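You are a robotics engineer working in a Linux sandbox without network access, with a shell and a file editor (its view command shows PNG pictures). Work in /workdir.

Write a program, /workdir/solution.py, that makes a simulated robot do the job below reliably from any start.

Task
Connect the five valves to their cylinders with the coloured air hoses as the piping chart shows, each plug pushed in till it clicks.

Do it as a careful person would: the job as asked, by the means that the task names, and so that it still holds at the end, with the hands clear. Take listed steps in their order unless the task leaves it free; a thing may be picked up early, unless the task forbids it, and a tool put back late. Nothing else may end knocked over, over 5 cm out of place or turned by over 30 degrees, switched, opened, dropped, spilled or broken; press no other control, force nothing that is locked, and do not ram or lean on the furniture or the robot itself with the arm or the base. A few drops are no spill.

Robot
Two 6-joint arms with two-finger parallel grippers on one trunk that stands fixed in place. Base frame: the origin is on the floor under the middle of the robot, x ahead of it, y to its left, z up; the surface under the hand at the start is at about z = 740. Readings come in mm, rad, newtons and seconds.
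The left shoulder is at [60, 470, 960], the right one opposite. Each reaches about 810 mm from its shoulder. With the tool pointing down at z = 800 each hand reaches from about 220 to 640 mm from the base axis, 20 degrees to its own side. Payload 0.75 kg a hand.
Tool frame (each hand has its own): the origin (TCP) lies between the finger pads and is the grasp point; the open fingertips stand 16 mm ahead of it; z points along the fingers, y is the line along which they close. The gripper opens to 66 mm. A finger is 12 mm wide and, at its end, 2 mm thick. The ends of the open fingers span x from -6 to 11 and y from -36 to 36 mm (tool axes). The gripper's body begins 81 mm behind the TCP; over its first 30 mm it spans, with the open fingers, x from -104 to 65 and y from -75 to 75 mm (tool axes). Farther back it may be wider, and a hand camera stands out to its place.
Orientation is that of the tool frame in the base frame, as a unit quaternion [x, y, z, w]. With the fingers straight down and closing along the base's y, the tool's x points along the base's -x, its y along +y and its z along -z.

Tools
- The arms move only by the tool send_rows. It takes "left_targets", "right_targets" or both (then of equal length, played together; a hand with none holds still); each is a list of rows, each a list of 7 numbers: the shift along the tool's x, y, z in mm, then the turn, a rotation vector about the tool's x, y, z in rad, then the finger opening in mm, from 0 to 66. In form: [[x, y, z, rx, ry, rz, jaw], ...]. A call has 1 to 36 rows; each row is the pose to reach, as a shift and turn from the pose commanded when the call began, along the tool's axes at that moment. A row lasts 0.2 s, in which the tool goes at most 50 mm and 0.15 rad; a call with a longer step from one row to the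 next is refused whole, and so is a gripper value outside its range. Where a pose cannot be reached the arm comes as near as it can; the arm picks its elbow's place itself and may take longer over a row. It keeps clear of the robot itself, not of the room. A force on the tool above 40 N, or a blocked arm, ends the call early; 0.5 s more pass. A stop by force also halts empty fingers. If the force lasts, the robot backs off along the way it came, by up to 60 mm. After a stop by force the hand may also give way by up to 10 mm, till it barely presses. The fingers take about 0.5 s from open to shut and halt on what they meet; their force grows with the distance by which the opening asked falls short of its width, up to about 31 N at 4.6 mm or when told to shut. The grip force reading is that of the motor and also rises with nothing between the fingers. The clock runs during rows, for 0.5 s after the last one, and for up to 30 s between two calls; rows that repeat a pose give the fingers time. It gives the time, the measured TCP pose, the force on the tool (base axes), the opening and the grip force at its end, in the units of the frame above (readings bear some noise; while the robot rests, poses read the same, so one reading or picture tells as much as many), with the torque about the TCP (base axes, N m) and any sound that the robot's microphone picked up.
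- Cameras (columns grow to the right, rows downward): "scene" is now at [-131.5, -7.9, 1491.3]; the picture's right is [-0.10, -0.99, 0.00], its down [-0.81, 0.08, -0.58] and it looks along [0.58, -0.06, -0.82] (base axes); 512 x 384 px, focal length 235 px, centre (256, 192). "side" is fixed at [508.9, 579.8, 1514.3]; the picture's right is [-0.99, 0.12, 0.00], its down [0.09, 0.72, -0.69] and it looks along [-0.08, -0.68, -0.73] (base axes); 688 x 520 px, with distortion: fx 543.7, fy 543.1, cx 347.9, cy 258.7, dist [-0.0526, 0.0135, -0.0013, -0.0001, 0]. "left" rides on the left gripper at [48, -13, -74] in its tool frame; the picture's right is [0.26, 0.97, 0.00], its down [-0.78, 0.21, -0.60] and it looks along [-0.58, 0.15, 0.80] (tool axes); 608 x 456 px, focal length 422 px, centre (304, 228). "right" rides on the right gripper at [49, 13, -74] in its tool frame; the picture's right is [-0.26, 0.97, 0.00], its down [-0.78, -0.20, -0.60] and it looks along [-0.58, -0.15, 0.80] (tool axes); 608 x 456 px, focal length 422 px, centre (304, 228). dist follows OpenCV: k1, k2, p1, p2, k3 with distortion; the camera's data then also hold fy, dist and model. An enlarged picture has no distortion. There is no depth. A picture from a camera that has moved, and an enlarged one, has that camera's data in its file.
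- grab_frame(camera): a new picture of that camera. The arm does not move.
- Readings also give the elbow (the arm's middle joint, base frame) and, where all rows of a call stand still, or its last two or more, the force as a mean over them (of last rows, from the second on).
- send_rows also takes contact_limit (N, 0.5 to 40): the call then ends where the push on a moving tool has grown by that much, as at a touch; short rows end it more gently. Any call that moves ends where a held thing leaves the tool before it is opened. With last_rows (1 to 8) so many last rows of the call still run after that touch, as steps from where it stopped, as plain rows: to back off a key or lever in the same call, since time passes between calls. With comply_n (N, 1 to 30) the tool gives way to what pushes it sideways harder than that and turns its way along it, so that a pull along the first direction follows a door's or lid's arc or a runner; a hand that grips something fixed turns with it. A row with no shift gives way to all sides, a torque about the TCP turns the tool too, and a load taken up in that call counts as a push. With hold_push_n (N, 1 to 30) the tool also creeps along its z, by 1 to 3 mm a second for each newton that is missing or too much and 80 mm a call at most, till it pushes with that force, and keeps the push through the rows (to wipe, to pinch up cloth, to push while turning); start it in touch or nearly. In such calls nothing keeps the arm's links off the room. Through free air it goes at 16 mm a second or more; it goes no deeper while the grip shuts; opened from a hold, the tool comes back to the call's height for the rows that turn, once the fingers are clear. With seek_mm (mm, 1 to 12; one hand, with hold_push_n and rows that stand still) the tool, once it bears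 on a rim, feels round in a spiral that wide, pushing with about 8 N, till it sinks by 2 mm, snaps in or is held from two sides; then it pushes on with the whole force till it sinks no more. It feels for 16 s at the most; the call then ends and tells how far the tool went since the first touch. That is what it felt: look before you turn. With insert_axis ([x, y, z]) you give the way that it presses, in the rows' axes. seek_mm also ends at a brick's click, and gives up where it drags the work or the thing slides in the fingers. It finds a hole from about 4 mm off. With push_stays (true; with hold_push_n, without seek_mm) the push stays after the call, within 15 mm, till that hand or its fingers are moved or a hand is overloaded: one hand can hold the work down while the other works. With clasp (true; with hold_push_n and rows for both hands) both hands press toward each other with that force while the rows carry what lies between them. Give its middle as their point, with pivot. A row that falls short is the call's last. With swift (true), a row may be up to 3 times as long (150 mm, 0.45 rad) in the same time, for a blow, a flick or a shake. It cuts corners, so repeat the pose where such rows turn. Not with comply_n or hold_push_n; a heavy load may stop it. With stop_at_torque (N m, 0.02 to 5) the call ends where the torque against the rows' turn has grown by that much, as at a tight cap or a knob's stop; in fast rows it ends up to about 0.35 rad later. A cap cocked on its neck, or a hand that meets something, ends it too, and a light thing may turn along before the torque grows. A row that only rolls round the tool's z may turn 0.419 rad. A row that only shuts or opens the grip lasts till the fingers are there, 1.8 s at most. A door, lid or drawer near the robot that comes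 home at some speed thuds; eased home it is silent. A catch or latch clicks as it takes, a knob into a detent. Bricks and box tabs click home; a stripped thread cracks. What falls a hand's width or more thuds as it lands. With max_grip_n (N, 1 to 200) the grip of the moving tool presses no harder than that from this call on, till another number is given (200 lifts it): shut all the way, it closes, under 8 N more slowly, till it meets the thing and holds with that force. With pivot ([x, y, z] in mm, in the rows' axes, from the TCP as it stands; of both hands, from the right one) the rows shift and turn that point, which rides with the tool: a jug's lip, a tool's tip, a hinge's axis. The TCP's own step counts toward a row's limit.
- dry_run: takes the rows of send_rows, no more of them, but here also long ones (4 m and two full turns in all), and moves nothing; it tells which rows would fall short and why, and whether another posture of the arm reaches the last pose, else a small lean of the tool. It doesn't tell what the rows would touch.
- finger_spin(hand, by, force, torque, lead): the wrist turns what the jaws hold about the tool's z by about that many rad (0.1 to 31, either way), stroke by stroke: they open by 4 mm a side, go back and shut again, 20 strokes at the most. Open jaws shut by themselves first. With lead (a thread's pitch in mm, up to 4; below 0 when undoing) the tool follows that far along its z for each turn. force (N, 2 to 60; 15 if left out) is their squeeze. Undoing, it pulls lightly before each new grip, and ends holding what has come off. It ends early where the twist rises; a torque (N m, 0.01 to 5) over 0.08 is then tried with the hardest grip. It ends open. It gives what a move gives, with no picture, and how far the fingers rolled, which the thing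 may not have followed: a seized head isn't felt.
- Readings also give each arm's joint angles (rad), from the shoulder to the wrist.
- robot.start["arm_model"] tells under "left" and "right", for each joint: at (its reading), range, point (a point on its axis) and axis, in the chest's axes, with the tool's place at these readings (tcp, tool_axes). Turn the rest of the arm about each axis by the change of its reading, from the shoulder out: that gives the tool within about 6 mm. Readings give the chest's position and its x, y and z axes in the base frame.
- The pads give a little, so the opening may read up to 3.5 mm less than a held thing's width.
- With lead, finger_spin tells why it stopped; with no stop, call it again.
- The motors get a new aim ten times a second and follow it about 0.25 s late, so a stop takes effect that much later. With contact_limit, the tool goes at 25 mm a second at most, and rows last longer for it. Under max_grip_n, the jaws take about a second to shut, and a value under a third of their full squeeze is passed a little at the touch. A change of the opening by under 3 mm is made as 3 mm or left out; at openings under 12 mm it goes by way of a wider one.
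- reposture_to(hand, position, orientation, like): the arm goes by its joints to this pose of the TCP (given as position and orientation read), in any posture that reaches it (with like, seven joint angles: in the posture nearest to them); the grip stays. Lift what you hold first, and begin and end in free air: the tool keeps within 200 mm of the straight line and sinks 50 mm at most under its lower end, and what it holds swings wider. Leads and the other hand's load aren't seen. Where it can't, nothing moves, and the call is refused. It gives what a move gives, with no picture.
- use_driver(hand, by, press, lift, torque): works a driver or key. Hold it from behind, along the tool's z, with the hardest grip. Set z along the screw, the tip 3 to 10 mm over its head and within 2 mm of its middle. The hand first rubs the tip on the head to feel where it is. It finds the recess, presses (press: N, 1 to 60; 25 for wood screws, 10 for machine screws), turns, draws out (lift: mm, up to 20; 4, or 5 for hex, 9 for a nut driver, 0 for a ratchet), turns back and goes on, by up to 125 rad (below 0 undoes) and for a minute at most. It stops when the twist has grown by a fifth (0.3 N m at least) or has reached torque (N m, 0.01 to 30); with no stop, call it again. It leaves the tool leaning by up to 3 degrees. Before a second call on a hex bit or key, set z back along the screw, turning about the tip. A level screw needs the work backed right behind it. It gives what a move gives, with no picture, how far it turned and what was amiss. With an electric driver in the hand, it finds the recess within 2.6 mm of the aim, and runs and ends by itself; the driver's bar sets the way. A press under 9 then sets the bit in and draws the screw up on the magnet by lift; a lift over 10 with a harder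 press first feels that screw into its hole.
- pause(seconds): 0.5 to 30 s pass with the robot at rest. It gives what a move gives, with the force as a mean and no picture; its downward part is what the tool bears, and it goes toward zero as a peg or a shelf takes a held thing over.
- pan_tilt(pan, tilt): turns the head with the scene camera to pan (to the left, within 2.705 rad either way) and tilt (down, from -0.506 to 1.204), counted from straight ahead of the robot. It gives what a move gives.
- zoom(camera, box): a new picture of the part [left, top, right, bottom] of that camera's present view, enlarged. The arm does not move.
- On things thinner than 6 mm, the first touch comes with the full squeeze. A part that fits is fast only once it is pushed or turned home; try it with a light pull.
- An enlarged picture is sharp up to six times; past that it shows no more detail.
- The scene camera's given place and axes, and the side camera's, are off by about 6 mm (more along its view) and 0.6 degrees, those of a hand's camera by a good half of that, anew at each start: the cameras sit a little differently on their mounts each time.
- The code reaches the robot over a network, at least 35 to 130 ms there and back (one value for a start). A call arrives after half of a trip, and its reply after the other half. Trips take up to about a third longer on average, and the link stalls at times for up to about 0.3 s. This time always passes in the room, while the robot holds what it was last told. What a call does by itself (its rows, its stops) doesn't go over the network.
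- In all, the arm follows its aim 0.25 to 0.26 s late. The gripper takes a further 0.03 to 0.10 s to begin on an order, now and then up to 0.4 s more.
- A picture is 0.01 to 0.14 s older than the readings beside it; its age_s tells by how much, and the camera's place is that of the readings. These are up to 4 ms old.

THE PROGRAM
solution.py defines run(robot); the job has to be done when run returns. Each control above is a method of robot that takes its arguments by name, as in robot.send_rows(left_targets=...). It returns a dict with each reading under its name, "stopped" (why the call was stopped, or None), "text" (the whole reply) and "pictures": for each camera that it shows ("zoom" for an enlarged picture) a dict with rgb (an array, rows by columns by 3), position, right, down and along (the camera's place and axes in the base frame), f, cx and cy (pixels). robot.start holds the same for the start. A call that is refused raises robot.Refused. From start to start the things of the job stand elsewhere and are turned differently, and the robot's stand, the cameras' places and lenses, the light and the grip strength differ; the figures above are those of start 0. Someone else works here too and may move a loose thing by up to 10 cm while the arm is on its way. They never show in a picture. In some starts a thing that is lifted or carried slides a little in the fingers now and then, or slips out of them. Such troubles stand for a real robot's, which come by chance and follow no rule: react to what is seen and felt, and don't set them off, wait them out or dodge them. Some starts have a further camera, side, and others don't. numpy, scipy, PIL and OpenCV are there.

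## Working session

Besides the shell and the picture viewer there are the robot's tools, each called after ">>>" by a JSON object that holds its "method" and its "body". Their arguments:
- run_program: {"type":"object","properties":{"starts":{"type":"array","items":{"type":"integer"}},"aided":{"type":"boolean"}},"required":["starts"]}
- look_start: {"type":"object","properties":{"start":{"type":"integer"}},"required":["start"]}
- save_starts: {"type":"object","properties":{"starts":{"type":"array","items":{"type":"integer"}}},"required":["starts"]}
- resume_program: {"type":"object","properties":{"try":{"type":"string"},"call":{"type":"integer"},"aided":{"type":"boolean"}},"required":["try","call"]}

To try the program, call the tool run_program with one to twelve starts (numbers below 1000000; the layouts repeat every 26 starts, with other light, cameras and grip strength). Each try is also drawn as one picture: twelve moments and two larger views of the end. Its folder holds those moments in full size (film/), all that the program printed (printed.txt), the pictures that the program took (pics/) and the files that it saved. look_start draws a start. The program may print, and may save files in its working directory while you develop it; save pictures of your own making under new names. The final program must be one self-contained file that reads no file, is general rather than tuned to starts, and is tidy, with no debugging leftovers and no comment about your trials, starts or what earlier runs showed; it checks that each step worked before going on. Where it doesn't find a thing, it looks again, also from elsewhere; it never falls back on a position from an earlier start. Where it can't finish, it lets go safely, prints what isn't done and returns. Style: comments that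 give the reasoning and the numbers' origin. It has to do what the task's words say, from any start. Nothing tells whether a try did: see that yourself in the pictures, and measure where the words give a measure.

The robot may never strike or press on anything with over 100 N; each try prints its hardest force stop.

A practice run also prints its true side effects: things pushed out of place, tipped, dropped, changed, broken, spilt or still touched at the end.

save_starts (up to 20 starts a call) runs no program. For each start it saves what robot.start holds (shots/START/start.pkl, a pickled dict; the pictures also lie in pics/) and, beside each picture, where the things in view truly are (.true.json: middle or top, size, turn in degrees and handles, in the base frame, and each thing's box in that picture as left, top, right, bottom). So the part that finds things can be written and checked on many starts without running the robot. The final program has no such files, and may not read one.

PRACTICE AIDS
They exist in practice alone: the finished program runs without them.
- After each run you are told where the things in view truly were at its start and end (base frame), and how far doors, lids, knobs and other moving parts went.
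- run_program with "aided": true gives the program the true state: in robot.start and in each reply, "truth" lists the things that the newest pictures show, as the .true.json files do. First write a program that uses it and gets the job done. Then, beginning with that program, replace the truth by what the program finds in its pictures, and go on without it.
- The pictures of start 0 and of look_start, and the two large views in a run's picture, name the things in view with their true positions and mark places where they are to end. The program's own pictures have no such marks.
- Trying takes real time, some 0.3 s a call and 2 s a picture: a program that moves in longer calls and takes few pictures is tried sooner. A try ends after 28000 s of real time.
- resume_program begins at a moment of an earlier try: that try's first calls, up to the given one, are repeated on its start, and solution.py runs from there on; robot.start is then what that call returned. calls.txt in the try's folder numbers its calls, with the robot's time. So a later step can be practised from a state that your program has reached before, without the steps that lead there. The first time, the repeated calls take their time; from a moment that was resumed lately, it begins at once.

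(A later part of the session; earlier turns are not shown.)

```bash
cd /workdir && sed -n 1,330p src/p7_job.py
```

```text
# ---------------------------------------------------------------- the job

BENCH_Z = 740.  # the height given for the work surface; the hands' cameras correct it
MOST_PUSH = 20.
MOST_STEPS = 60  # ten plugs take about fifteen steps; the rest is room for bad luck
HEAD_TURNS = ((-.05, .85), (-.15, .7), (.1, .95), (-.3, .8), (.25, .8))  # pan and tilt

# A port to fill, with the ways to serve it: (cost, hand, far). With `far` the hand first lifts the whole
# hose and lays it out afresh, so that its other plug comes to lie there.
Goal = collections.namedtuple('Goal', 'colour port ways')
# A hand takes a hose at `handle`, which is its plug or (`bare`) the hose itself, and either lays that down
# at `place`, perhaps by way of the places `via`, or plugs it in.
Step = collections.namedtuple('Step', 'cost colour port hand grip handle bare place via far',
                              defaults=(False, None, (), None))


class Job:
    def __init__(self, robot):
        self.robot = Link(robot)
        self.hands = [Hand(self.robot, side) for side in ('left', 'right')]
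        self.head_turns = list(HEAD_TURNS)
        self.colours = self.survey = self.whole = self.camera = None
        self.clicked, self.seated = set(), set()  # ports whose plug has clicked, and those where it still sits
        self.history = []  # the steps so far that have not seated a plug
        self.misjudged = []  # plugs as the head's camera placed them, and as a hand's camera then found them
        self.refuges = []  # where the thing in the hand can be laid down after a setback

    # ---- getting to know the place

    @staticmethod
    def parking(hand):
        """High over the arm's own corner of the bench, out of the head camera's way (base frame)."""
        return frame(tool_turn(-hand.sign * 10 * DEG, 10 * DEG), (330, hand.sign * 430, 1000))

    def park(self, hand):
        hand.forget()
        try:
            travel(hand, hand.pose(hand.arm.angles(self.parking(hand))), self.survey)
        except Setback:
            with contextlib.suppress(Setback):
                hand.step_to(shifted(hand.pose(), 90 * Z - 30 * X))
            hand.reposture(self.parking(hand))

    def bench_views(self):
        corners = list(itertools.product((190, 620), (-560, 440), (BENCH_Z,))) + [(560, 0, BENCH_Z + 150)]
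        return zoom_tiles(self.robot, self.whole, np.array(corners))

    def look_round(self):
        """Finds the rack, and reads the chart if that is still to do, with the head turned anew for each try."""
        while self.head_turns:
            pan, tilt = self.head_turns.pop(0)
            self.robot.pan_tilt(pan=pan, tilt=tilt)
            self.whole = grab(self.robot, 'scene')
            views = self.bench_views()
            found = locate_rack(views, BENCH_Z)
            if found is None:
                continue
            rack, self.camera = found
            self.survey = Survey(views, self.camera)
            if self.colours:
                return True
            for hand in self.hands:
                hand.rack = rack
            column = self.whole.pixels(inverse(self.camera)[:3, 3])[0]
            for edges in sheets(self.whole, column)[:4]:
                self.colours = read_chart(zoom(self.robot, 'scene', edges))
                if self.colours:
                    return True
        return False

    def calibrate(self, hand):
        """Learns the arm's errors from the rack, seen first from afar and then from the sides."""
        s, middle = hand.sign, 150 if hand.sign > 0 else -170
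        stands = [(-220, 0, 220, 0, 15), (-200, 0, 130, 0, 28), (-150, 150, 90, -40, 30), (-190, -110, 80, 40, 36),
                  (-260, 60, 170, -15, 25), (-230, -60, 140, 15, 30), (-160, 0, 60, 0, 40)]
        views = [hand.look()]
        for x, y, z, yaw, lean in stands:
            T = frame(tool_turn(s * yaw * DEG, lean * DEG), (x, middle + s * y, z))
            if len(hand.sightings) == 4 or hand.room(T) < .05:
                continue
            try:
                travel(hand, T, self.survey)
            except Setback:
                continue
            view = hand.look()
            if hand.mount is None or len(views) < 4:
                views.append(view)
                if not hand.find_mount(views):
                    continue
            hand.hide_fingers(view)
            sighting = hand.sight_rack(view, middle, (80, 40, 24)[min(len(hand.sightings), 2)])
            if sighting:
                hand.learn(sighting)
            hand.forget()
            view.hidden[:] = 0
        self.park(hand)
        return len(hand.sightings) >= 2

    # ---- taking a plug and laying it down

    @staticmethod
    def spot(hand, step, expected, doubt):
        """The handle's pose by the hand's camera, or None if it does not show where it is expected."""
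        view, T = hand.look(), hand.to_camera()
        hand.hide_fingers(view)
        if step.bare:
            found = find_hose(view, step.colour, T @ expected @ frame(p=(GRIP, 0, -5)))
            if found is None:
                return None
            # It is gripped as if it were a plug's sleeve, but no lower than the bench allows.
            found = inverse(T) @ found @ frame(p=(-GRIP, 0, -2))
            return shifted(found, max(0, LYING - found[2, 3]) * Z)
        fit = fit_plug(view, step.colour, T @ level(expected), doubt)
        return inverse(T) @ fit.pose if fit.share > .55 else None

    def take(self, step):
        """Grips a plug or a hose that lies on the bench, and lifts it."""
        hand, grip, handle = step.hand, step.grip, step.handle
        hand.jaw = 40.
        travel(hand, grip.poses(handle)[0], self.survey)
        seen = self.spot(hand, step, handle, spread([7, 6, 3.5], [40, 3, 5]))
        hand.jaw = OPENING
        if seen is None:
            # Another hose may cross the line of sight; from higher up it does not.
            hand.step_to(shifted(grip.poses(handle)[1], 45 * Z))
            seen = self.spot(hand, step, handle, spread([7, 6, 3.5], [40, 5, 7]))
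        if seen is None:
            raise Setback('it is not where it was')
        for _ in range(3):
            handle = seen
            if grip.cost(hand, handle, self.survey, -4) is None:
                truly = frame(spin(Z, heading(handle)), (*handle[:2, 3], LYING))
                self.misjudged.append((step.handle, truly))
                raise Setback('it lies awkwardly')
            hand.step_to(grip.poses(handle)[1])
            seen = self.spot(hand, step, handle, spread([3.5, 2.5, 2], [40, 2, 2.5]))
            if seen is None:
                break
            off = numbers(inverse(hand.pose()) @ grip.poses(seen)[1])
            if np.linalg.norm(off[:3]) < 7 and np.linalg.norm(off[3:]) < 5 * DEG:
                handle = seen
                break
        goal = grip.poses(handle)[2]
        # In a rolled grip the lower finger, standing open, meets the bench early.
        floor = shifted(goal, (OPENING - 14) / 2 * abs(np.sin(grip.roll)) * Z)
        hand.step_to(shifted(floor, 13 * Z))
        hand.sink(floor[:3, 3], (7, 2.5, .5, -1.5))  # the last 1.5 mm make sure that the fingertips are at the bench
        if hand.pose()[2, 3] - goal[2, 3] > 3.5:
            # A fingertip may stand on something beside the plug; nearer the plug it slips down between the two.
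            hand.set_jaw(11. if step.bare else 19.)
            hand.sink(goal[:3, 3], (0, 0, 0))
            if hand.pose()[2, 3] - goal[2, 3] > 4.5:
                raise Setback('something is in the way of a finger')
        hand.set_jaw(0.)
        self.check_grip(step)
        hand.held, self.refuges = centred(inverse(hand.pose()) @ handle), [handle]
        nipple, survey = apply(handle, 18 * X), self.survey
        if not step.bare and min(survey.near(nipple, set(COLOURS) - {step.colour}),
                                 survey.value(survey.things, nipple[None])[0] - 10) < 20:
            # Whatever lies over the nipple would be lifted with it and catch on the fingers.
            hand.step_to(shifted(hand.pose(), 5 * Z - 28 * level(handle)[:3, 0]))
        hand.step_to(shifted(hand.pose(), 45 * Z))
        self.check_grip(step)

    @staticmethod
    def check_grip(step):
        """The pads give by some 1.5 mm on the 15 mm sleeve. A hose that rests on others sits higher, where they part."""
        least, most = (.6, 7.2) if step.bare else (11.2, 16.2)
        if not least < step.hand.gap < most:
            raise Setback('the fingers shut to %.0f mm' % step.hand.gap)

    def feel(self, hand, view, colour, search):
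        """Sees how the plug lies in the fingers; it searches if told to, or if the plug seems to have slid."""
        hidden, view.hidden = view.hidden, np.zeros_like(view.hidden)
        hand.hide_fingers(view, (-hand.sign,), 2)
        # Against the rack the plug's outline is too unsure to tell its distance any better.
        ray = unit(inverse(hand.mount @ hand.held)[:3, 3])
        flat = np.eye(6) - .8 * np.outer(np.r_[ray, 0, 0, 0], np.r_[ray, 0, 0, 0])
        fit = fit_plug(view, colour, hand.mount @ hand.held, flat @ spread([.3, .15, .3], [1, .5, .25]) @ flat, False)
        if search or fit.share < hand.clarity - .15:
            other = fit_plug(view, colour, hand.mount @ centred(hand.held), spread([3.5, .4, 2.5], [40, 4, .7]))
            if other.share > fit.share + .1 or not hand.clarity:
                fit = other
            hand.clarity = fit.share
        view.hidden = hidden
        if fit.share < .4:
            raise Setback('the plug does not show in the fingers')
        hand.held = inverse(hand.mount) @ fit.pose

    def lay_down(self, step, place, via=()):
        """Lays what the hand holds at a place on the bench."""
        hand, T = step.hand, step.grip.poses(place)[2]
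        for stop in via:
            hand.step_to(step.grip.poses(stop)[2], .4)
        if not via:
            travel(hand, shifted(T, 30 * Z), self.survey, hand.held, .6)
        hand.step_to(shifted(T, 12 * Z))
        hand.sink(T[:3, 3], (6, 2.5))
        self.let_go(step)

    @staticmethod
    def let_go(step):
        step.hand.held = None
        step.hand.set_jaw(OPENING + 9 * step.bare + 19 * bool(step.via))  # a bent hose would wedge in a narrow gap
        step.hand.step_to(shifted(step.hand.pose(), 45 * Z - 10 * X))

    def pay_out(self, step):
        """Draws the hose up out of all the others, and lays it on top of them from `far` toward its port.

        So its second plug comes to lie where it is easy to take, and no finished loop can trap it.
        """
        hand = step.hand
        stages = lowering(hand, hand.held, step.port, step.far, self.survey)
        if stages is None:
            raise Setback('the hose cannot be laid out with this grip')
        top, *downward = stages
        for stage in hoisting(hand, hand.held, step.handle, top, self.survey):
            travel(hand, carrying(hand.held, stage), self.survey, hand.held, .5)
        self.robot.pause(seconds=2)  # for the swing to die down
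        places = [frame(spin(Z, -hand.sign * turn * DEG), (x, PORT_Y[step.port] + hand.sign * dy, LYING))
                  for turn in (70, 35) for x in (-150, -190, -120) for dy in (0, -40, 40)]
        self.refuges = sorted(places, key=lambda place: self.crowding(step.colour, place, 10)) + self.refuges
        for stage in downward:
            travel(hand, carrying(hand.held, stage), self.survey, hand.held, .4)

    # ---- plugging it in

    def align(self, hand, colour, port, search=False, wide=0):
        """Places both the plug and the port by one picture."""
        view = hand.look()
        self.feel(hand, view, colour, search)
        hand.hide_fingers(view)
        view.hide(apply(hand.mount @ hand.held, PLUG_HULL), 3)
        for other in self.seated:
            view.hide(apply(hand.to_camera() @ seat(other), PLUG_HULL), 5)
        return hand.sight_rack(view, PORT_Y[port], wide)

    @staticmethod
    def tip(hand, port):
        return apply(hand.pose() @ hand.held, TIP * X) - PORT_Y[port] * Y

    def approach(self, hand, colour, port, aim):
        """Brings the tip up to the port's face at the point `aim` (y, z), without a joint reversing.

        Gives the aim's lead and where the tip touches, or None if the plug has turned in the fingers.
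        """
        for x in (-34, -25, -18, -12, -7.5, -4, -1.5, 1):
            tip = self.tip(hand, port)
            step = x - tip[0]
            if step > .7:
                hand.glide(np.r_[step, np.clip(.8 * (aim - tip[1:]), -.45 * step, .45 * step)])
            if x in (-18, -7.5):
                before = hand.held[:3, 0]
                self.align(hand, colour, port)
                if hand.held[:3, 0] @ before < np.cos(2.5 * DEG):
                    return None
            if x == -1.5:
                lead, touch = hand.aim - hand.q, self.tip(hand, port)[1:]
        return lead, touch

    def push(self, hand, port, roll, lead, patience):
        """Pushes along the port's axis, harder whenever the plug stalls, until it clicks.

        A tip that has not sunk in at `patience` newtons has missed the bore.
        """
        mouth, force, clicks = PORT_Y[port] * Y, 2., self.robot.clicks
        goal = self.tip(hand, port)
        for _ in range(20):
            before = self.tip(hand, port)
            # At its mouth the bore centres the tip, and from there the push keeps its line.
            goal = np.r_[before[0] + 1.2, (before if before[0] < 2.5 else goal)[1:]]
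            hand.press(offering(hand.held, mouth + goal, roll), lead, force * X, mouth)
            depth = self.tip(hand, port)[0]
            if self.robot.clicks > clicks:
                return
            if depth - before[0] < 1.2:
                if force >= MOST_PUSH or (force >= patience and depth < 2):
                    return
                force += 3

    def insert(self, hand, colour, port, roll):
        """Offers the held plug to the port until it clicks, aiming a little differently after each miss."""
        mouth, misses, clicks = PORT_Y[port] * Y, [], self.robot.clicks
        offer = lambda *point: offering(hand.held, mouth + point, roll)
        travel(hand, offer(-62, 0, 2), self.survey, hand.held, .6)
        sighting = self.align(hand, colour, port)
        if sighting is None:
            hand.step_to(offer(-70, 0, 20))
            sighting = self.align(hand, colour, port, wide=24)
        if sighting is None:
            raise Setback('the port does not show')
        for attempt in range(7):
            roll = self.check_hold(hand, colour, port)
            hand.step_to(offer(-45, 0, 0))
            arrival = self.approach(hand, colour, port, next_try(misses))
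            if arrival:
                with contextlib.suppress(Setback):
                    self.push(hand, port, roll, arrival[0], 5 + 6 * (attempt % 3 == 2))
                with contextlib.suppress(Setback):
                    hand.relax()
                if self.robot.clicks > clicks:
                    return sighting
                if self.tip(hand, port)[0] < 5.5:
                    misses.append(arrival[1])
                for back in (4, 10):
                    hand.step_to(shifted(hand.pose(), -back * X))
            hand.step_to(offer(-62, 0, 2))
            self.align(hand, colour, port, True)
        raise Setback('the plug does not go in')

    def check_hold(self, hand, colour, port):
        """The roll for pushing the plug home as it is held now.

        A plug that shows badly, or sits at the very fingertips, is better taken anew than pushed.
        Black shows less against the fingers, and each earlier step for the port lowers the demand.
        """
        excuse = .03 * sum(step.port == port for step in self.history) + .13 * (colour == 'black')
        if hand.clarity < .56 - excuse or apply(hand.held, GRIP * X) @ (np.sin(LEAN), 0, np.cos(LEAN)) > 16.5:
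            raise Setback('the plug sits badly in the fingers')
        way = port_roll(hand, hand.held, port)
        if way is None:
            raise Setback('the port is out of reach with this grip')
        return way[1]

    def plug_in(self, step):
        hand, colour, port, clicks = step.hand, step.colour, step.port, self.robot.clicks
        hand.clarity = 0
        self.feel(hand, hand.look(), colour, True)
```

```bash
cd /workdir && sed -n 331,640p src/p7_job.py
```

```text
        roll = self.check_hold(hand, colour, port)
        if step.far is not None:
            self.pay_out(step)
        try:
            sighting = self.insert(hand, colour, port, roll)
        finally:
            if self.robot.clicks > clicks:
                self.clicked.add(port)
                self.seated.add(port)
                hand.held = None
        hand.set_jaw(OPENING - 3)
        T = hand.pose()
        hand.step_to(shifted(T, -14 * X + 14 * T[:3, :3] @ [-np.sin(LEAN), 0, -np.cos(LEAN)]))
        hand.step_to(shifted(T, -55 * X + 55 * Z))
        hand.learn(sighting)

    # ---- choosing what to do

    def ports(self, colour):
        return [port for port, c in enumerate(self.colours) if c == colour]

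    def empty_ports(self, colour):
        return [port for port in self.ports(colour) if port not in self.seated]

    def loose_ends(self, colour):
        """For each loose end of a hose: its plug (None if that does not show) and the hose's line from there."""
        line = self.survey.lines[colour]
        lines = [line, line[::-1]] if len(line) > 12 else []
        for port in self.seated.intersection(self.ports(colour)):
            lines = sorted(lines, key=lambda line: -np.linalg.norm(line[0] - PORT_Y[port] * Y))[:1]
        plugs = [None] * len(lines)
        for plug in self.survey.plugs[colour][::-1] if lines else []:
            for guess, truly in self.misjudged:
                if np.linalg.norm(apply(guess, 30 * X) - apply(plug, 30 * X)) < 5:
                    plug = truly
            plugs[np.argmin([np.linalg.norm(line[0] - plug[:3, 3]) for line in lines])] = plug
        return list(zip(plugs, lines))

    def crowding(self, colour, plug, margin=0.):
        """From 0 to 1 as other hoses come from just outside the open fingers to touching the sleeve.

        A connected hose may hang in the air, where the head camera misplaces it by some 8 mm.
        """
        room = min(self.survey.finger_room(plug, [c]) - 8 * (not self.empty_ports(c)) for c in COLOURS if c != colour)
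        return np.clip((21 + margin - room) / (9 + margin), 0, 1)

    def snags(self, colour, handle, place):
        """Whether the fingers, carrying a hose from its handle to a place, would drag a connected one along."""
        first, last = (apply(T, GRIP * X) for T in (handle, place))
        fixed = {self.colours[port] for port in self.seated} - {colour}
        above = {c for c in fixed if colour not in self.survey.over[c]}
        way = np.linspace(first, last, 12)
        way = way[np.linalg.norm(way - first, axis=1) > 20]
        return self.survey.near(last, fixed) < 26 or self.survey.near(way, above) < 20

    def low_ways(self, port):
        """The ways to a port with the hose trailing on the bench. Far from its shoulder an arm's weak waist yields."""
        rolls = [(port_roll(hand, PLAIN_HOLD, port), hand) for hand in self.hands]
        lever = lambda hand: abs(apply(hand.rack, PORT_Y[port] * Y)[1] - hand.arm.points[1, 1])
        return [(roll[0] + max(0, lever(hand) - 450) / 1.5, hand, None) for roll, hand in rolls if roll]

    def high_ways(self, colour, port, other):
        """The ways to a port that lay the hose out afresh, each with the best place for the other port's plug."""
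        ways, second = [], Goal(colour, other, self.low_ways(other))
        # A hand lays the hose to its own side. Were the other port not there too, the hose would have to cross itself.
        for cost, hand, _ in (way for way in self.low_ways(port) if way[1].sign * (port - other) > 0):
            places = []
            for awkward, x, out in FAR_PLACES:
                far = np.array([x, PORT_Y[port] + hand.sign * out, LYING])
                plug = frame(spin(Z, hand.sign * 80 * DEG), far - 15 * X)  # it slides a little as it lands
                onward, free = self.direct(second, plug, 8), self.survey.value(self.survey.foreign, far[None])[0]
                if onward and lowering(hand, PLAIN_HOLD, port, far, self.survey):
                    places.append((onward.cost + awkward + max(0, 85 - free) + 40 * self.crowding(colour, plug, 35), far))
            ways += [(cost + c / 2, hand, far) for c, far in sorted(places, key=lambda place: place[0])[:1]]
        return ways

    def direct(self, goal, plug, spare=0.):
        """The step that takes a plug straight to its port, or None."""
        steps, tried = [], [step.grip for step in self.earlier(goal.colour, plug)]
        for cost, hand, far in goal.ways:
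            grip = best_grip(PLUGGING_GRIPS, hand, plug, self.survey, spare, tried)
            if grip:
                if far is not None:  # from the other side a hose is not drawn out first, but torn up under any loops
                    cost += max(0, 100 - hand.sign * plug[1, 3]) * (.7 if self.survey.over[goal.colour] else .2)
                steps.append(Step(cost + grip[0], goal.colour, goal.port, hand, grip[1], plug, far=far))
        return cheapest(steps)

    def moving(self, goal, handle, ahead=0.):
        """The step that lays a plug where it can be gripped for its port, or None.

        The handle is the plug itself, or a place on the hose with the plug so many mm ahead of it.
        """
        colour, port, ways = goal
        grips = [(grip.cost(hand, handle, self.survey), hand, grip) for hand in self.hands
                 for grip in (HOSE_GRIPS if ahead else MOVING_GRIPS)]
        tried = [step.grip for step in self.earlier(colour, handle)]
        grips = [(cost + 30 * tried.count(grip), hand, grip) for cost, hand, grip in grips if cost is not None]
        grips = sorted(grips, key=lambda choice: choice[0])[:8]
        # From a seated plug the hose runs straight for some 85 mm before it bends.
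        anchors = [(-90, PORT_Y[p], LYING) for p in self.ports(colour) if p in self.seated]
        reach, end = .88 * (HOSE_LENGTH - 85 - ahead), apply(handle, ahead * X)
        least_way = min(35 + 20 * sum(step.port == port for step in self.history), 100)
        places, turns = [], range(-25, 26, 25) if ahead else range(-150, 151, 25)
        for x, dy, turn in itertools.product(range(-115, -221, -26), range(-240, 241, 40), turns if grips else []):
            place = plug = frame(spin(Z, heading(handle) + turn * DEG), (x, handle[1, 3] + dy, LYING))
            shift = place[:3, 3] - handle[:3, 3]
            onward = shift @ handle[:3, 0]
            if ahead:  # what is ahead of the fingers is pushed, or else trails after them
                way = unit(end + max(0, onward) * handle[:3, 0] - place[:3, 3])
                plug = frame(spin(Z, np.arctan2(way[1], way[0])), place[:3, 3] + ahead * way)
            if (np.linalg.norm(shift) > least_way and abs(heading(plug)) < 115 * DEG
                    and self.survey.value(self.survey.foreign, plug[None, :3, 3]) > 60
                    and all(.45 * reach < np.linalg.norm(place[:3, 3] - anchor) < reach for anchor in anchors)):
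                # Turning is dear, since the hose springs most of the way back; and pushed, it buckles.
                cost = np.linalg.norm(shift) / 4 + abs(turn) + max(0, -onward) / 4
                cost += 100 * self.crowding(colour, plug, 12) + 600 * self.snags(colour, handle, place)
                places.append((cost, place, plug))
        easiest = min(way[0] for way in ways)
        for cost, place, plug in sorted(places, key=lambda p: p[0])[:120]:
            then = self.direct(goal, plug, 8)
            if then and then.cost < easiest + 40:
                for grip_cost, hand, grip in grips:
                    if grip.cost(hand, place, self.survey) is not None:
                        return Step(then.cost + 40 + cost / 2 + grip_cost, colour, port, hand, grip, handle, ahead > 0, place)
        return None

    def bare_handles(self, colour, line, indices):
        """Places at which a hand can grip a hose itself, as (cost, index in its line, handle)."""
        for i in indices:
            way = line[i - 3] - line[i + 3]
            handle = frame(spin(Z, np.arctan2(way[1], way[0])), line[i]) @ frame(p=-GRIP * X)
            if any(best_grip(HOSE_GRIPS, hand, handle, self.survey) for hand in self.hands):
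                # Near the rack a hose may hang in the air, where the head camera misplaces it.
                yield (150 * self.crowding(colour, handle, 5) + max(0, line[i, 0] + 60)
                       + self.repeats(colour, handle, True)), i, handle

    def tugging(self, goal, line):
        """The step that frees a plug by its hose: from under others, off the rack or up over the bench's edge."""
        hidden = np.clip(HOSE_LENGTH - 5 * len(line), 0, 180)
        handles = self.bare_handles(goal.colour, line, range(10, min(len(line) - 25, 50), 3))
        for cost, i, handle in sorted(handles, key=lambda h: h[0] + h[1])[:4]:
            step = self.moving(goal, handle, 5 * i + hidden)
            if step:
                return step._replace(cost=step.cost + cost + i + 40)
        return None

    def swinging(self, goal, line):
        """The step that lays a half connected hose out toward its empty port, wherever its plug is now."""
        steps = []
        for anchor in self.seated.intersection(self.ports(goal.colour)):
            indices = range(max(4, len(line) - 66), len(line) - 36, 2)  # 180 to 330 mm from the port
            for cost, i, handle in self.bare_handles(goal.colour, line, indices):
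                along = 5 * (len(line) - 1 - i) + np.linalg.norm(line[-1, :2] - (0, PORT_Y[anchor]))
                *via, place = quarter_turn(handle, anchor, np.sign(anchor - goal.port), along)
                cost += 170 + abs(along - 270) / 2 + 3 * max(0, 20 - self.survey.value(self.survey.foreign, line[[i]])[0])
                for hand, grip in itertools.product(self.hands, HOSE_GRIPS):
                    costs = [grip.cost(hand, stop, self.survey) for stop in (handle, *via[:3], place)]
                    if None not in costs:
                        steps.append(Step(cost + max(costs), *goal[:2], hand, grip, handle, True, place, via))
        return cheapest(steps)

    def earlier(self, colour, handle):
        """The steps that have gripped a hose near a place before."""
        return [step for step in self.history
                if step.colour == colour and np.linalg.norm(step.handle[:3, 3] - handle[:3, 3]) < 25]

    def repeats(self, colour, handle, moves):
        """What it costs to grip a hose where a step of the same kind has gripped it before."""
        return sum(80 for step in self.earlier(colour, handle) if (step.place is not None) == moves)

    def step_for(self, goal, ends, extra=0.):
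        """The cheapest way to bring one of some ends to a port; roundabout ones are worked out only if they can win."""
        if not goal.ways:
            return None
        plugs, steps = [plug for plug, _ in ends if plug is not None], []
        for way, least, weight in ((self.direct, 0, 130), (self.moving, 40, 70)):
            for plug in plugs:
                burden = weight * self.crowding(goal.colour, plug) + self.repeats(goal.colour, plug, least > 0)
                if not any(step.cost < least + burden for step in steps) and (step := way(goal, plug)):
                    steps.append(step._replace(cost=step.cost + burden))
        if not any(step.cost < 110 for step in steps):
            steps += [way(goal, line) for _, line in ends for way in (self.tugging, self.swinging)]
        step = cheapest(steps)
        extra += 50 * max(0, sum(earlier.port == goal.port for earlier in self.history) - 2)
        return step and step._replace(cost=step.cost + extra)

    def first_step(self, colour):
        """The step that begins a loose hose.

        If no hand can lift it, it is drawn along the bench: each end to the port on its own side, or it would kink.
        """
        ports, ends = self.empty_ports(colour), self.loose_ends(colour)
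        steps = [self.step_for(Goal(colour, port, self.high_ways(colour, port, other)), ends)
                 for port, other in (ports, ports[::-1])]
        if len(ends) == 2 and not any(step and step.cost < 220 for step in steps):
            ends.sort(key=lambda end: -end[1][0, 1])
            for port, end, side in zip(ports, ends, (1, -1)):
                # A hose whose other end lies straight before the port springs out over the bench's edge.
                risk = max(0, 300 - side * (PORT_Y[port] - end[1][-1, 1]))
                steps.append(self.step_for(Goal(colour, port, self.low_ways(port)), [end], 220 + risk))
        return cheapest(steps)

    def next_step(self):
        """The next step: a hose that is begun is finished, or else the easiest one is begun.

        The one nearest the rack comes first, since the others' loops would cover it, and close to the rack
        their plugs would shut it in for good. A hose waits for a loose one on top of it, which it would take along.
        """
        loose, steps = {colour for colour in COLOURS if len(self.empty_ports(colour)) == 2}, []
        for colour in filter(self.empty_ports, COLOURS):
            if colour not in loose:
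                port, = self.empty_ports(colour)
                steps.append(self.step_for(Goal(colour, port, self.low_ways(port)), self.loose_ends(colour), -200))
            elif step := self.first_step(colour):
                depth = -self.survey.lines[colour][:, 0].mean()
                covered = step.place is None and bool(self.survey.over[colour] & loose)
                begun = any(earlier.colour == colour for earlier in self.history[-1:])
                steps.append(step._replace(cost=step.cost + depth - 5 * max(0, 80 - depth) + 200 * covered - 120 * begun))
        return cheapest(steps)

    # ---- doing it

    def recover(self, step):
        """After a setback: takes the force off, and lays down what the hand holds."""
        hand = step.hand
        with contextlib.suppress(Setback):
            hand.relax()
        if hand.held is not None and hand.gap > .6:
            if np.linalg.norm(self.tip(hand, step.port)) < 90:
                with contextlib.suppress(Setback):
                    hand.step_to(shifted(hand.pose(), -20 * X))
            for place in [p for p in self.refuges if step.grip.cost(hand, p, self.survey, -4) is not None][:2]:
                with contextlib.suppress(Setback):
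                    return self.lay_down(step, place)
        with contextlib.suppress(Setback):
            self.let_go(step)

    def carry_out(self, step):
        try:
            self.take(step)
            if step.place is None:
                self.plug_in(step)
            else:
                self.lay_down(step, step.place, step.via)
        except (Setback, np.linalg.LinAlgError) as setback:
            print('Setback with the %s hose for %s: %s' % (step.colour, PORTS[step.port], setback))
            self.recover(step)
        if step.port not in self.seated:
            self.history.append(step)
        self.park(step.hand)

    def check_ports(self):
        """Looks at the bench afresh. A port counts as empty again if it looks so and its hose bears that out."""
        survey = self.survey = Survey(self.bench_views(), self.camera)
        self.seated = set(self.clicked)
        for port in self.clicked:
            colour = self.colours[port]
            astray = (len(survey.plugs[colour]) > len(set(self.ports(colour)) - self.clicked)
                      or survey.near(np.array([-10, PORT_Y[port], LYING]), [colour]) > 30)
            if astray and not survey.shows_plug(port, colour):
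                self.seated.remove(port)

    def work(self):
        for hand in self.hands:
            hand.reposture(self.parking(hand))
        if not self.look_round():
            raise Setback('the rack or the chart cannot be made out')
        for hand in self.hands:
            if not self.calibrate(hand):
                raise Setback('the %s hand does not see the rack' % hand.side)
        for _ in range(MOST_STEPS):
            self.check_ports()
            if len(self.seated) == len(PORTS):
                return
            step = self.next_step()
            if step:
                self.carry_out(step)
            elif not self.look_round():
                raise Setback('no loose plug can be seen or reached')
        self.check_ports()


def cheapest(steps):
    return min(filter(None, steps), key=lambda step: step.cost, default=None)


def next_try(misses):
    """The likeliest place of the bore (y, z), given where the tip has met the face."""
    places = np.mgrid[-4:4.1:.25, -4:4.1:.25].reshape(2, -1).T
    odds = (1 + (places ** 2).sum(1) / 1.5) ** -2
    for miss in misses:
        odds *= 1 - .85 * np.exp(-(((places - miss) ** 2).sum(1) / .9) ** 2)
    return places[cv2.GaussianBlur(odds.reshape(33, 33), (0, 0), 2).argmax()]


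def run(robot):
    job = Job(robot)
    try:
        job.work()
    except Setback as setback:
        print('Stopped: %s' % setback)
    empty = [name for port, name in enumerate(PORTS) if port not in job.seated]
    print('Not connected: ' + ', '.join(empty) if empty else 'All ten plugs have clicked into their ports.')
```

```bash
cd /workdir && cat src/p5_hand.py; cat src/dev.py
```

```text
# ---------------------------------------------------------------- one arm with its camera

# The joints' springs (N m per rad, shoulder to wrist), from how far they yield to a known push.
STIFFNESS = np.array([69., 240, 240, 23, 100, 9])
# How far the true arm may lie from the motors' reading: joint zeros (degrees), sag of the two weak
# wrist joints (rad per N m), the rack's place as the head camera gave it, and the tool's seat.
DOUBT = np.r_[np.array([1, .5, .4, 3.5, 2, 2.5]) * DEG, .02, .015,
              8, 6, 3, np.array([.1, .1, .4]) * DEG, 1, 1, 1.5, np.full(3, .35 * DEG)]


class Setback(Exception):
    """A step did not work out; the job goes on from a new look at the bench."""


class Link:
    """The robot's controls. A refusal becomes a Setback, and a click counts whichever call reports it."""

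    def __init__(self, robot):
        self.robot, self.start, self.clicks = robot, robot.start, 0

    def __getattr__(self, control):
        def call(**arguments):
            try:
                reply = getattr(self.robot, control)(**arguments)
            except self.robot.Refused as refusal:
                raise Setback(str(refusal))
            self.clicks += any(sound in str(reply.get('heard')) for sound in ('snap', 'click'))
            return reply
        return call


def tool_turn(yaw, lean, roll=0.):
    """The tool pointing down, leant forward, rolled about that forward line and turned to a heading."""
    return spin(Z, yaw) @ spin(X, roll) @ spin(Y, -lean) @ np.diag([-1., 1, -1])


def unwinds(*angles):
    """Whether a joint would have to go the long way round between one set of angles and the next."""
    return abs(np.diff(angles, axis=0)).max() > np.pi


class Hand:
    """Moves one arm in the rack's frame, allowing for its slack, its sag and its false readings."""

    def __init__(self, robot, side):
        self.robot, self.side = robot, side
        self.sign = 1 if side == 'left' else -1
        self.arm = Arm(robot.start, side)
        self.read(robot.start)
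        self.aim, self.jaw = self.q.copy(), 66.
        self.rack = np.eye(4)
        self.mount = None  # tool to camera
        self.held, self.clarity = None, 0  # a held plug's pose in the tool's frame, and how well it showed
        self.errors, self.sightings = np.zeros(len(DOUBT)), []
        self.forget()

    def read(self, reply):
        self.reply = reply
        self.q = np.array(reply[self.side + '_joint angles'], float)[Arm.JOINTS]
        # The angles come rounded to a milliradian, which is 0.7 mm; the tool's place is read finer.
        at = self.arm.pose(self.q)[:3, 3]
        self.q[:3] += np.linalg.solve(self.arm.jacobian(self.q, at)[:3, :3], reply[self.side + '_position'] - at)
        self.gap, self.force = reply[self.side + '_finger_gap'], reply[self.side + '_wrist_force']

    # ---- where the tool truly is

    def modelled(self, q, errors, load):
        true = q + errors[:6] + np.r_[0, 0, 0, errors[6:8], 0] * load
        return inverse(self.rack @ nudge(errors[8:14])) @ self.arm.pose(true) @ nudge(errors[14:])

    def pose(self, q=None):
        q = self.q if q is None else q
        return inverse(self.fix) @ self.modelled(q, self.errors, self.arm.load(q))

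    def angles(self, T):
        """The readings at which the tool has a pose; None out of reach."""
        e = self.errors
        q = self.arm.angles(self.rack @ nudge(e[8:14]) @ self.fix @ T @ inverse(nudge(e[14:])))
        return None if q is None else q - e[:6] - np.r_[0, 0, 0, e[6:8], 0] * self.arm.load(q - e[:6])

    def room(self, T):
        return self.arm.room(self.angles(T))

    def forget(self):
        """Drops the correction that held near the last place sighted."""
        self.fix, self.fix_cov, self.sighted_at = np.eye(4), spread(2.5, .6), None

    # ---- looking

    def look(self):
        return grab(self.robot, self.side)

    def hide_fingers(self, view, sides=(-1, 1), grow=4):
        for side in sides:
            view.hide(apply(self.mount, finger_hull(self.gap, side)), grow)

    def to_camera(self):
        return self.mount @ inverse(self.pose())

    def find_mount(self, views):
        """Places the camera on the gripper by the open fingers' outline; it is 2 to 4 mm off as given."""
        read = frame(Rotation.from_quat(self.reply[self.side + '_orientation']).as_matrix(),
                     self.reply[self.side + '_position'])
        given, edges = inverse(views[-1].pose) @ read, finger_edges(self.gap)
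        matchers, fits = [Matcher(view, 44, 2) for view in views], []
        # At a wrong distance a rib of one finger passes for its outline, so each distance is tried.
        for farther in range(-8, 17, 2):
            scores = sum(matcher.scores(edges, shifted(given, farther * Z)) for matcher in matchers)
            shift = matchers[0].shifts.reshape(-1, 2)[scores.argmax()] * 95 / views[0].f  # the tips are 95 mm away
            fits.append(Fit(views, lambda eye: edges, lambda x: nudge(x) @ given, spread([3, 3, 4], .35),
                            [12, 8, 5, 3, 2], np.r_[shift, farther, 0, 0, 0]))
        fit = max(fits, key=lambda fit: fit.share)
        self.mount = fit.pose
        return fit.share > .75

    def sight_rack(self, view, y, wide=0):
        """Corrects the pose by the rack round the place y; `wide` (pixels) first searches that far."""
        at, T, here = frame(p=y * Y), self.to_camera(), self.pose()
        if wide:
            matcher, edges = Matcher(view, wide, 2), rack_edges(inverse(T)[:3, 3])
            rolled = [frame(spin(Z, roll)) @ T for roll in np.arange(-8, 9, 1.6) * DEG * wide / 80]
            (_, (du, dv)), T = max(((matcher.best(edges, T), T) for T in rolled), key=lambda match: match[0][0])
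            T = nudge([0, 0, 0, -dv / view.f, du / view.f, 0]) @ T
            prior, reaches = spread(12, 3), [14, 10, 7, 5, 3, 2, 2]
        elif self.sighted_at is None:
            prior, reaches = self.fix_cov, [12, 8, 5, 3, 2, 2]
        else:
            # The readings hold to about a fiftieth of the way gone since.
            gone = np.linalg.norm(here[:3, 3] - self.sighted_at)
            prior, reaches = self.fix_cov + spread(.3 + gone / 50, .08 + gone / 300), [6, 4, 2, 2]
        fit = Fit([view], rack_edges, lambda x: T @ at @ nudge(x) @ inverse(at), prior, reaches)
        if fit.share < .6 or fit.count < 25:
            return None
        self.fix = self.modelled(self.q, self.errors, self.arm.load(self.q)) @ inverse(self.mount) @ fit.pose
        self.fix_cov, self.sighted_at = fit.cov, self.pose()[:3, 3]
        # The arm's model is good to about 0.7 mm and 0.15 degrees at best.
        weight = np.linalg.inv(np.linalg.cholesky(
            np.linalg.inv(fit.info + np.linalg.inv(spread(30, 10))) + spread(.7, .15)))
        return self.q.copy(), self.arm.load(self.q), inverse(at) @ inverse(fit.pose) @ self.mount, at, weight

    def learn(self, sighting):
        """Fits the arm's errors to all the sightings of the rack so far."""
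        self.sightings.append(sighting)

        def misses(u):
            return np.concatenate([u] + [weight @ numbers(seen @ inverse(self.modelled(q, u * DOUBT, load)) @ at)
                                         for q, load, seen, at, weight in self.sightings])

        self.errors = DOUBT * least_squares(misses, self.errors / DOUBT, loss='soft_l1', f_scale=2, max_nfev=8).x
        self.forget()

    # ---- moving

    def slack(self, q):
        """The aim's lead over each joint as it moves down and up: sag under load, and friction.

        The friction is taken at four fifths of its size, so that a reversal errs on the short side.
        """
        load = self.arm.load(q)
        sag = -np.array([0, 2.15, 1.8, 10, 5.8, 0]) * load
        friction = np.array([2, 4.8, 2.7, 3.3, 4.3, 3.5]) + np.array([0, 1, 1.5, 6, 0, 0]) * abs(load)
        return (sag - .8 * friction) / 1000, (sag + .8 * friction) / 1000

    def rest(self):
        """The aim that holds the arm where it is."""
        return self.q + np.mean(self.slack(self.q), 0)

    def send(self, aims):
        """Sends the motors through joint aims; raises Setback if the robot stops short."""
        aims = list(aims) + [aims[-1]]
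        for first in range(0, len(aims), 36):
            origin = inverse(self.arm.pose(self.aim))
            rows = [[*map(float, numbers(origin @ self.arm.pose(aim))), float(self.jaw)] for aim in aims[first:first + 36]]
            self.read(self.robot.send_rows(**{self.side + '_targets': rows}))
            self.aim = aims[first:first + 36][-1]
            if self.reply['stopped']:
                self.aim = self.rest()
                raise Setback(self.reply['stopped'])

    def follow(self, route, pace=1.):
        """Moves freely through joint angles, leading each joint by its slack in the way that it turns."""
        aims, q, lead = [], self.q, self.aim - self.q
        for goal in route:
            low, high = self.slack(goal)
            still = np.array([.3, .3, .3, 1.5, 1, 3]) / 1000  # turns that shift the tool by 0.2 mm or less
            lead = np.where(goal - q > still, high, np.where(goal - q < -still, low, np.clip(lead, low, high)))
            last = aims[-1] if aims else self.aim
            step = numbers(inverse(self.arm.pose(last)) @ self.arm.pose(goal + lead))
            count = int(max(np.linalg.norm(step[:3]) / 40, np.linalg.norm(step[3:]) / .12,
                            abs(goal + lead - last).max() / .15) / pace) + 1
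            aims += [last + (goal + lead - last) * (i + 1) / count for i in range(count)]
            q = goal
        self.send(aims)
        self.aim = self.q + np.clip(self.aim - self.q, *self.slack(self.q))

    def step_to(self, T, pace=.5):
        """A short move through free air."""
        q = self.angles(T)
        if self.arm.room(q) < -.02 or unwinds(self.q, q):
            raise Setback('out of reach')
        self.follow([q], pace)

    def glide(self, shift):
        """Shifts the aim without turning it.

        Small turns reach the motors in jumps of some 10 mrad, which throw the tool about by 2 mm;
        plain shifts that keep their direction are followed to 0.3 mm.
        """
        aim = self.arm.angles(shifted(self.arm.pose(self.aim), self.rack[:3, :3] @ shift))
        if self.arm.room(aim) < -.1:
            raise Setback('out of reach')
        self.send([aim])
        # The stiff joints would lag this far only under some 40 N. So the robot has cut the move short unasked.
        if abs(self.aim - self.rest())[STIFFNESS > 80].max() > .05:
            self.aim = self.rest()
            raise Setback('the arm falls short')

    def sink(self, point, heights):
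        """Glides down to heights over a point; what it meets on the way, it bears on with about 12 N.

        Friction alone reads up to 6 N, and in touch the arm gives a millimetre for every 4.5 N.
        """
        for height in heights:
            shift, load = point + height * Z - self.pose()[:3, 3], self.force[2]
            if load > 6.5 or height < 2:
                shift = np.r_[shift[:2] * (load < 12), max(shift[2], (load - 12) / 4.5)]
            self.glide(shift)
        if self.force[2] > 6.5:  # fingertips that are pressed on the bench would jam as they close
            self.glide(self.force[2] / 4.5 * Z)

    def press(self, T, lead, force, at):
        """Aims at a pose, plus the slack `lead`, plus what the joints' springs need for a force at a point."""
        q = self.angles(T)
        if q is None:
            raise Setback('out of reach')
        J = self.arm.jacobian(q, apply(self.arm.pose(q) @ inverse(T), at))
        yields = J[:3].T @ self.rack[:3, :3] / 1000 / STIFFNESS[:, None]  # rad per N along the rack's axes
        # The robot counts as blocked once its weak waist lags by 0.13 rad. A side force, which the bore
        # bears, keeps the waist under that.
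        waist = yields[0] @ force
        force = force - (waist - np.clip(waist, -.11, .11)) / yields[0, 1] * Y
        aim = q + lead + yields @ force
        count = int(abs(aim - self.aim).max() / .04) + 2
        self.send([self.aim + (aim - self.aim) * (i + 1) / count for i in range(count)])

    def relax(self):
        """Takes off whatever force the aim holds."""
        self.send([self.aim + (self.rest() - self.aim) * share for share in (.34, .67, 1)])

    def set_jaw(self, opening):
        self.jaw = opening
        self.send([self.aim] * 2)

    def reposture(self, T):
        """Lets the robot find its own way to a pose of the base frame."""
        self.read(self.robot.reposture_to(hand=self.side, position=[float(v) for v in T[:3, 3]],
                                          orientation=Rotation.from_matrix(T[:3, :3]).as_quat().tolist()))
        self.aim = self.arm.angles(T)


# ================= DEV LOGGING (not part of the final program)
import pickle, time, traceback, os
np.set_printoptions(precision=1, suppress=True, linewidth=220)
LOG = []; T0 = time.time(); STATE = dict(n=0, truth=None, t=0, k=0, out=[])
def say(*a):
    STATE['out'].append('[%d %.0fs] ' % (STATE['n'], STATE['t']) + ' '.join(str(x) for x in a))
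class Spy:
    def __init__(s, robot): s.r = robot; s.start = robot.start; s.Refused = robot.Refused
    def __getattr__(s, name):
        def call(**k):
            r = getattr(s.r, name)(**k); STATE['n'] += 1; STATE['t'] = r.get('time_s', STATE['t'])
            if r.get('truth'): STATE['truth'] = r['truth']
            if r['stopped']: say('STOPPED', r['stopped'][:200])
            for l in r['text'].split('\n'):
                if 'heard' in l: say(l)
            return r
        return call
def _img(view, k=1):
    im = (255 * (np.clip(view.rgb[..., ::-1], 0, 255) / 255.) ** .7).astype('uint8')
    return cv2.resize(im, None, fx=k, fy=k, interpolation=cv2.INTER_CUBIC)
def _draw(view, model, T, im, k=1):
    E, uv, n, sc = project_edges(view, model(inverse(T)[:3, 3]), T)
    if len(E):
        d, f = find_edges(view, E, uv, n, 2); good = f & (abs(d) < 2.5 * np.hypot(E[ACCURACY] * sc, .25))
        for p, g in zip(uv, good): cv2.circle(im, tuple(int(v * 16) for v in p * k - .5), 12, (255, 255, 0) if g else (0, 0, 255), -1, cv2.LINE_AA, 4)
def _save(tag, im, flip=True):
    im = np.ascontiguousarray(im[::-1, ::-1]) if flip else im
    cv2.imwrite('d%04d_%s.jpg' % (STATE['n'], tag), im, [1, 88])
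def _patch(owner, name, after=None, before=None):
    old = getattr(owner, name) if owner else globals()[name]
    def new(*a, **k):
        if before: before(*a, **k)
        out = old(*a, **k)
        if after: after(out, *a, **k)
        return out
    setattr(owner, name, new) if owner else globals().__setitem__(name, new)
def _true(colour, near, hand):
    best = None
    for t in STATE['truth'] or []:
        if t['name'] == colour + ' hose plug':
            p = apply(inverse(hand.rack @ nudge(hand.errors[8:14])), t['centre'])
            if best is None or np.linalg.norm(p - near) < np.linalg.norm(best - near): best = p
    return None if best is None else best - near
_lastfit = {}
def _fit_plug(fit, view, colour, T, prior, search=True):
    _lastfit['plug'] = (view, colour, fit, view.hidden.copy())
    if search: say('    search share %.2f x' % fit.share, fit.x[:3], fit.x[3:] / DEG)
    LOG.append(dict(kind='plugfit', n=STATE['n'], colour=colour, T=T, prior=prior, search=search, pose=fit.pose, share=fit.share, f=view.f))
_patch(None, 'fit_plug', _fit_plug)
def _plugpic(im=None, T=None):
    view, colour, fit, hidden = _lastfit['plug']; h, view.hidden = view.hidden, hidden
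    im = _img(view) if im is None else im
    _draw(view, lambda e: plug_edges(e, colour), fit.pose if T is None else T, im); view.hidden = h
    return im
def _desc(T): return '%s yaw %.0f pitch %.1f' % (T[:3, 3], heading(T) / DEG, np.arcsin(T[2, 0]) / DEG)
_old_spot = Job.spot
def _spot(hand, step, expected, doubt):
    plug = _old_spot(hand, step, expected, doubt)
    if plug is None: say(' spot NONE')
    else: say(' spot', _desc(plug), 'moved', plug[:3, 3] - expected[:3, 3])
    if not step.bare: _save('spot', _plugpic())
    return plug
Job.spot = staticmethod(_spot)
def _hose(F, view, colour, T):
    im = _img(view)
    for G, c in ((T, (0, 0, 255)), (F, (255, 255, 0))):
        if G is not None: cv2.polylines(im, [view.pixels(apply(G, [[-18, 0, 0], [18, 0, 0]])).astype(int)], False, c, 1)
    _save('spot', im)
_patch(None, 'find_hose', _hose)
def _held(held): return 'held %s lean %.1f skew %.1f' % (apply(held, GRIP * X), np.arctan2(held[2, 0], -held[0, 0]) / DEG, np.arcsin(held[1, 0]) / DEG)
_patch(Job, 'take', lambda out, job, s: say(' took gap', s.hand.gap, _held(s.hand.held)), lambda job, s: say('TAKE', s.hand.side, s.colour, PORTS[s.port], _desc(s.handle), 'lean %.0f roll %.0f' % (s.grip.lean / DEG, s.grip.roll / DEG), 'back' * s.grip.backward, 'BARE' * bool(s.bare), 'crowd %.2f cost %.0f' % (job.crowding(s.colour, s.handle), s.cost)) or STATE.update(k=STATE['k'] + 1))
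_patch(Job, 'lay_down', None, lambda job, s, place, via=(): (STATE.pop('port', None), say('LAY', _desc(place), 'SWING' * bool(via))))
def _feel(out, job, hand, view, colour, search):
    if 'felt' not in STATE: say(' felt', _held(hand.held), 'share %.2f' % hand.clarity); _save('took', _plugpic(None, hand.mount @ hand.held)); STATE['felt'] = 1
_patch(Job, 'feel', _feel)
def _sight(out, hand, view, y, wide=0):
    im = _img(view); _draw(view, rack_edges, hand.to_camera(), im); _lastfit['rack'] = im
    if wide: say(' sight', hand.side, out is not None, numbers(hand.fix)[:3], numbers(hand.fix)[3:] / DEG); _save('cal', im)
_patch(Hand, 'sight_rack', _sight)
def _align(out, job, hand, colour, port, search=False, wide=0):
    P = hand.pose() @ hand.held; at = frame(p=PORT_Y[port] * Y); fx = numbers(inverse(at) @ hand.fix @ at)
    say('  align tip', job.tip(hand, port), 'dir %.1f %.1f' % (heading(P) / DEG, np.arcsin(P[2, 0]) / DEG), _held(hand.held), 'share %.2f' % _lastfit['plug'][2].share, 'rack', out is not None, 'fix', fx[:3], fx[3:] / DEG)
    _save('align', _plugpic(_lastfit['rack'], hand.mount @ hand.held)); STATE['port'] = port
_patch(Job, 'align', _align)
_patch(Job, 'plug_in', lambda *a: say('SEATED'), lambda job, s: (say('PLUG', s.colour, PORTS[s.port], np.round((port_roll(s.hand, s.hand.held, s.port) or (0, 0))[1] / DEG), 'far', s.far), STATE.pop('port', None), STATE.pop('felt', None)))
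_patch(Job, 'push', lambda out, job, hand, port, *a: say('  push', job.robot.clicks > len(job.seated), 'f', STATE.get('lastf'), 'depth %.1f' % job.tip(hand, port)[0], 'lag0 %.0f' % (1e3 * (hand.aim - hand.q)[0])), lambda job, hand, port, *a: say('  touch', job.tip(hand, port)))
_patch(Hand, 'press', None, lambda hand, T, lead, force, at: STATE.update(force=force[0], lastf=force[0]))
def _sent(out, hand, aims):
    LOG.append(dict(kind='move', n=STATE['n'], side=hand.side, q=hand.q, aim=hand.aim, pose=hand.pose(), gap=hand.gap, F=hand.reply[hand.side + '_wrist_force']))
    if 'port' in STATE and hand.held is not None:
        P = hand.pose() @ hand.held
        say('     tip', Job.tip(hand, STATE['port']), 'dir %.1f %.1f' % (heading(P) / DEG, np.arcsin(P[2, 0]) / DEG), 'f', STATE.pop('force', ''), 'F', np.array(hand.reply[hand.side + '_wrist_force']), 'lag', np.round((hand.aim - hand.q) * 1e3).astype(int))
_patch(Hand, 'send', _sent)
def _survey(out, S, views, camera):
    STATE.pop('port', None)
    im = (255 * (S.image[..., ::-1] / 255) ** .75).astype('uint8')
    cv2.drawContours(im, cv2.findContours(np.uint8(S.open), cv2.RETR_LIST, cv2.CHAIN_APPROX_NONE)[0], -1, (255, 0, 255), 1)
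    px = lambda p: (int((p[1] - S.YS[0]) / 2), int((p[0] - S.XS[0]) / 2))
    for c, l in S.lines.items():
        if len(l): [cv2.circle(im, px(p), 4, (255, 255, 255), 1) for p in l[[0, -1]]]
    for c, l in S.plugs.items():
        for F in l: cv2.arrowedLine(im, px(F[:3, 3]), px(apply(F, [50, 0, 0])), (255, 255, 255), 1)
    _save('survey', im); LOG.append(dict(kind='survey', n=STATE['n'], camera=camera, count=len(views), truth=STATE['truth']))
_patch(Survey, '__init__', _survey)
_print = print
def print(*a): say('PRINT', *a)
def run(robot):
    job = Job(Spy(robot))
    try:
        if 'RESUME' in globals(): RESUME(job)
        job.work()
    except Exception: say(traceback.format_exc()); _print(traceback.format_exc()[-500:])
    _print('seated', len(job.seated), 'steps', STATE['k'], 'cpu %.0f' % time.process_time(), 'real %.0f' % (time.time() - T0))
    open('dev.txt', 'w').write('\n'.join(STATE['out']) + '\n')
    pickle.dump(dict(log=LOG, colours=job.colours, hands=[dict(side=h.side, rack=h.rack, mount=h.mount, errors=h.errors) for h in job.hands]), open('log.pkl', 'wb'))
_old_travel = travel
def travel(hand, goal, survey, held=None, pace=1.):
    _old_travel(hand, goal, survey, held, pace)
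    if held is not None: say('  carried', (hand.pose() @ held)[:3, 3], 'err', hand.pose()[:3, 3] - goal[:3, 3], 'F', np.array(hand.reply[hand.side + '_wrist_force']))
MOST_STEPS = 26
```

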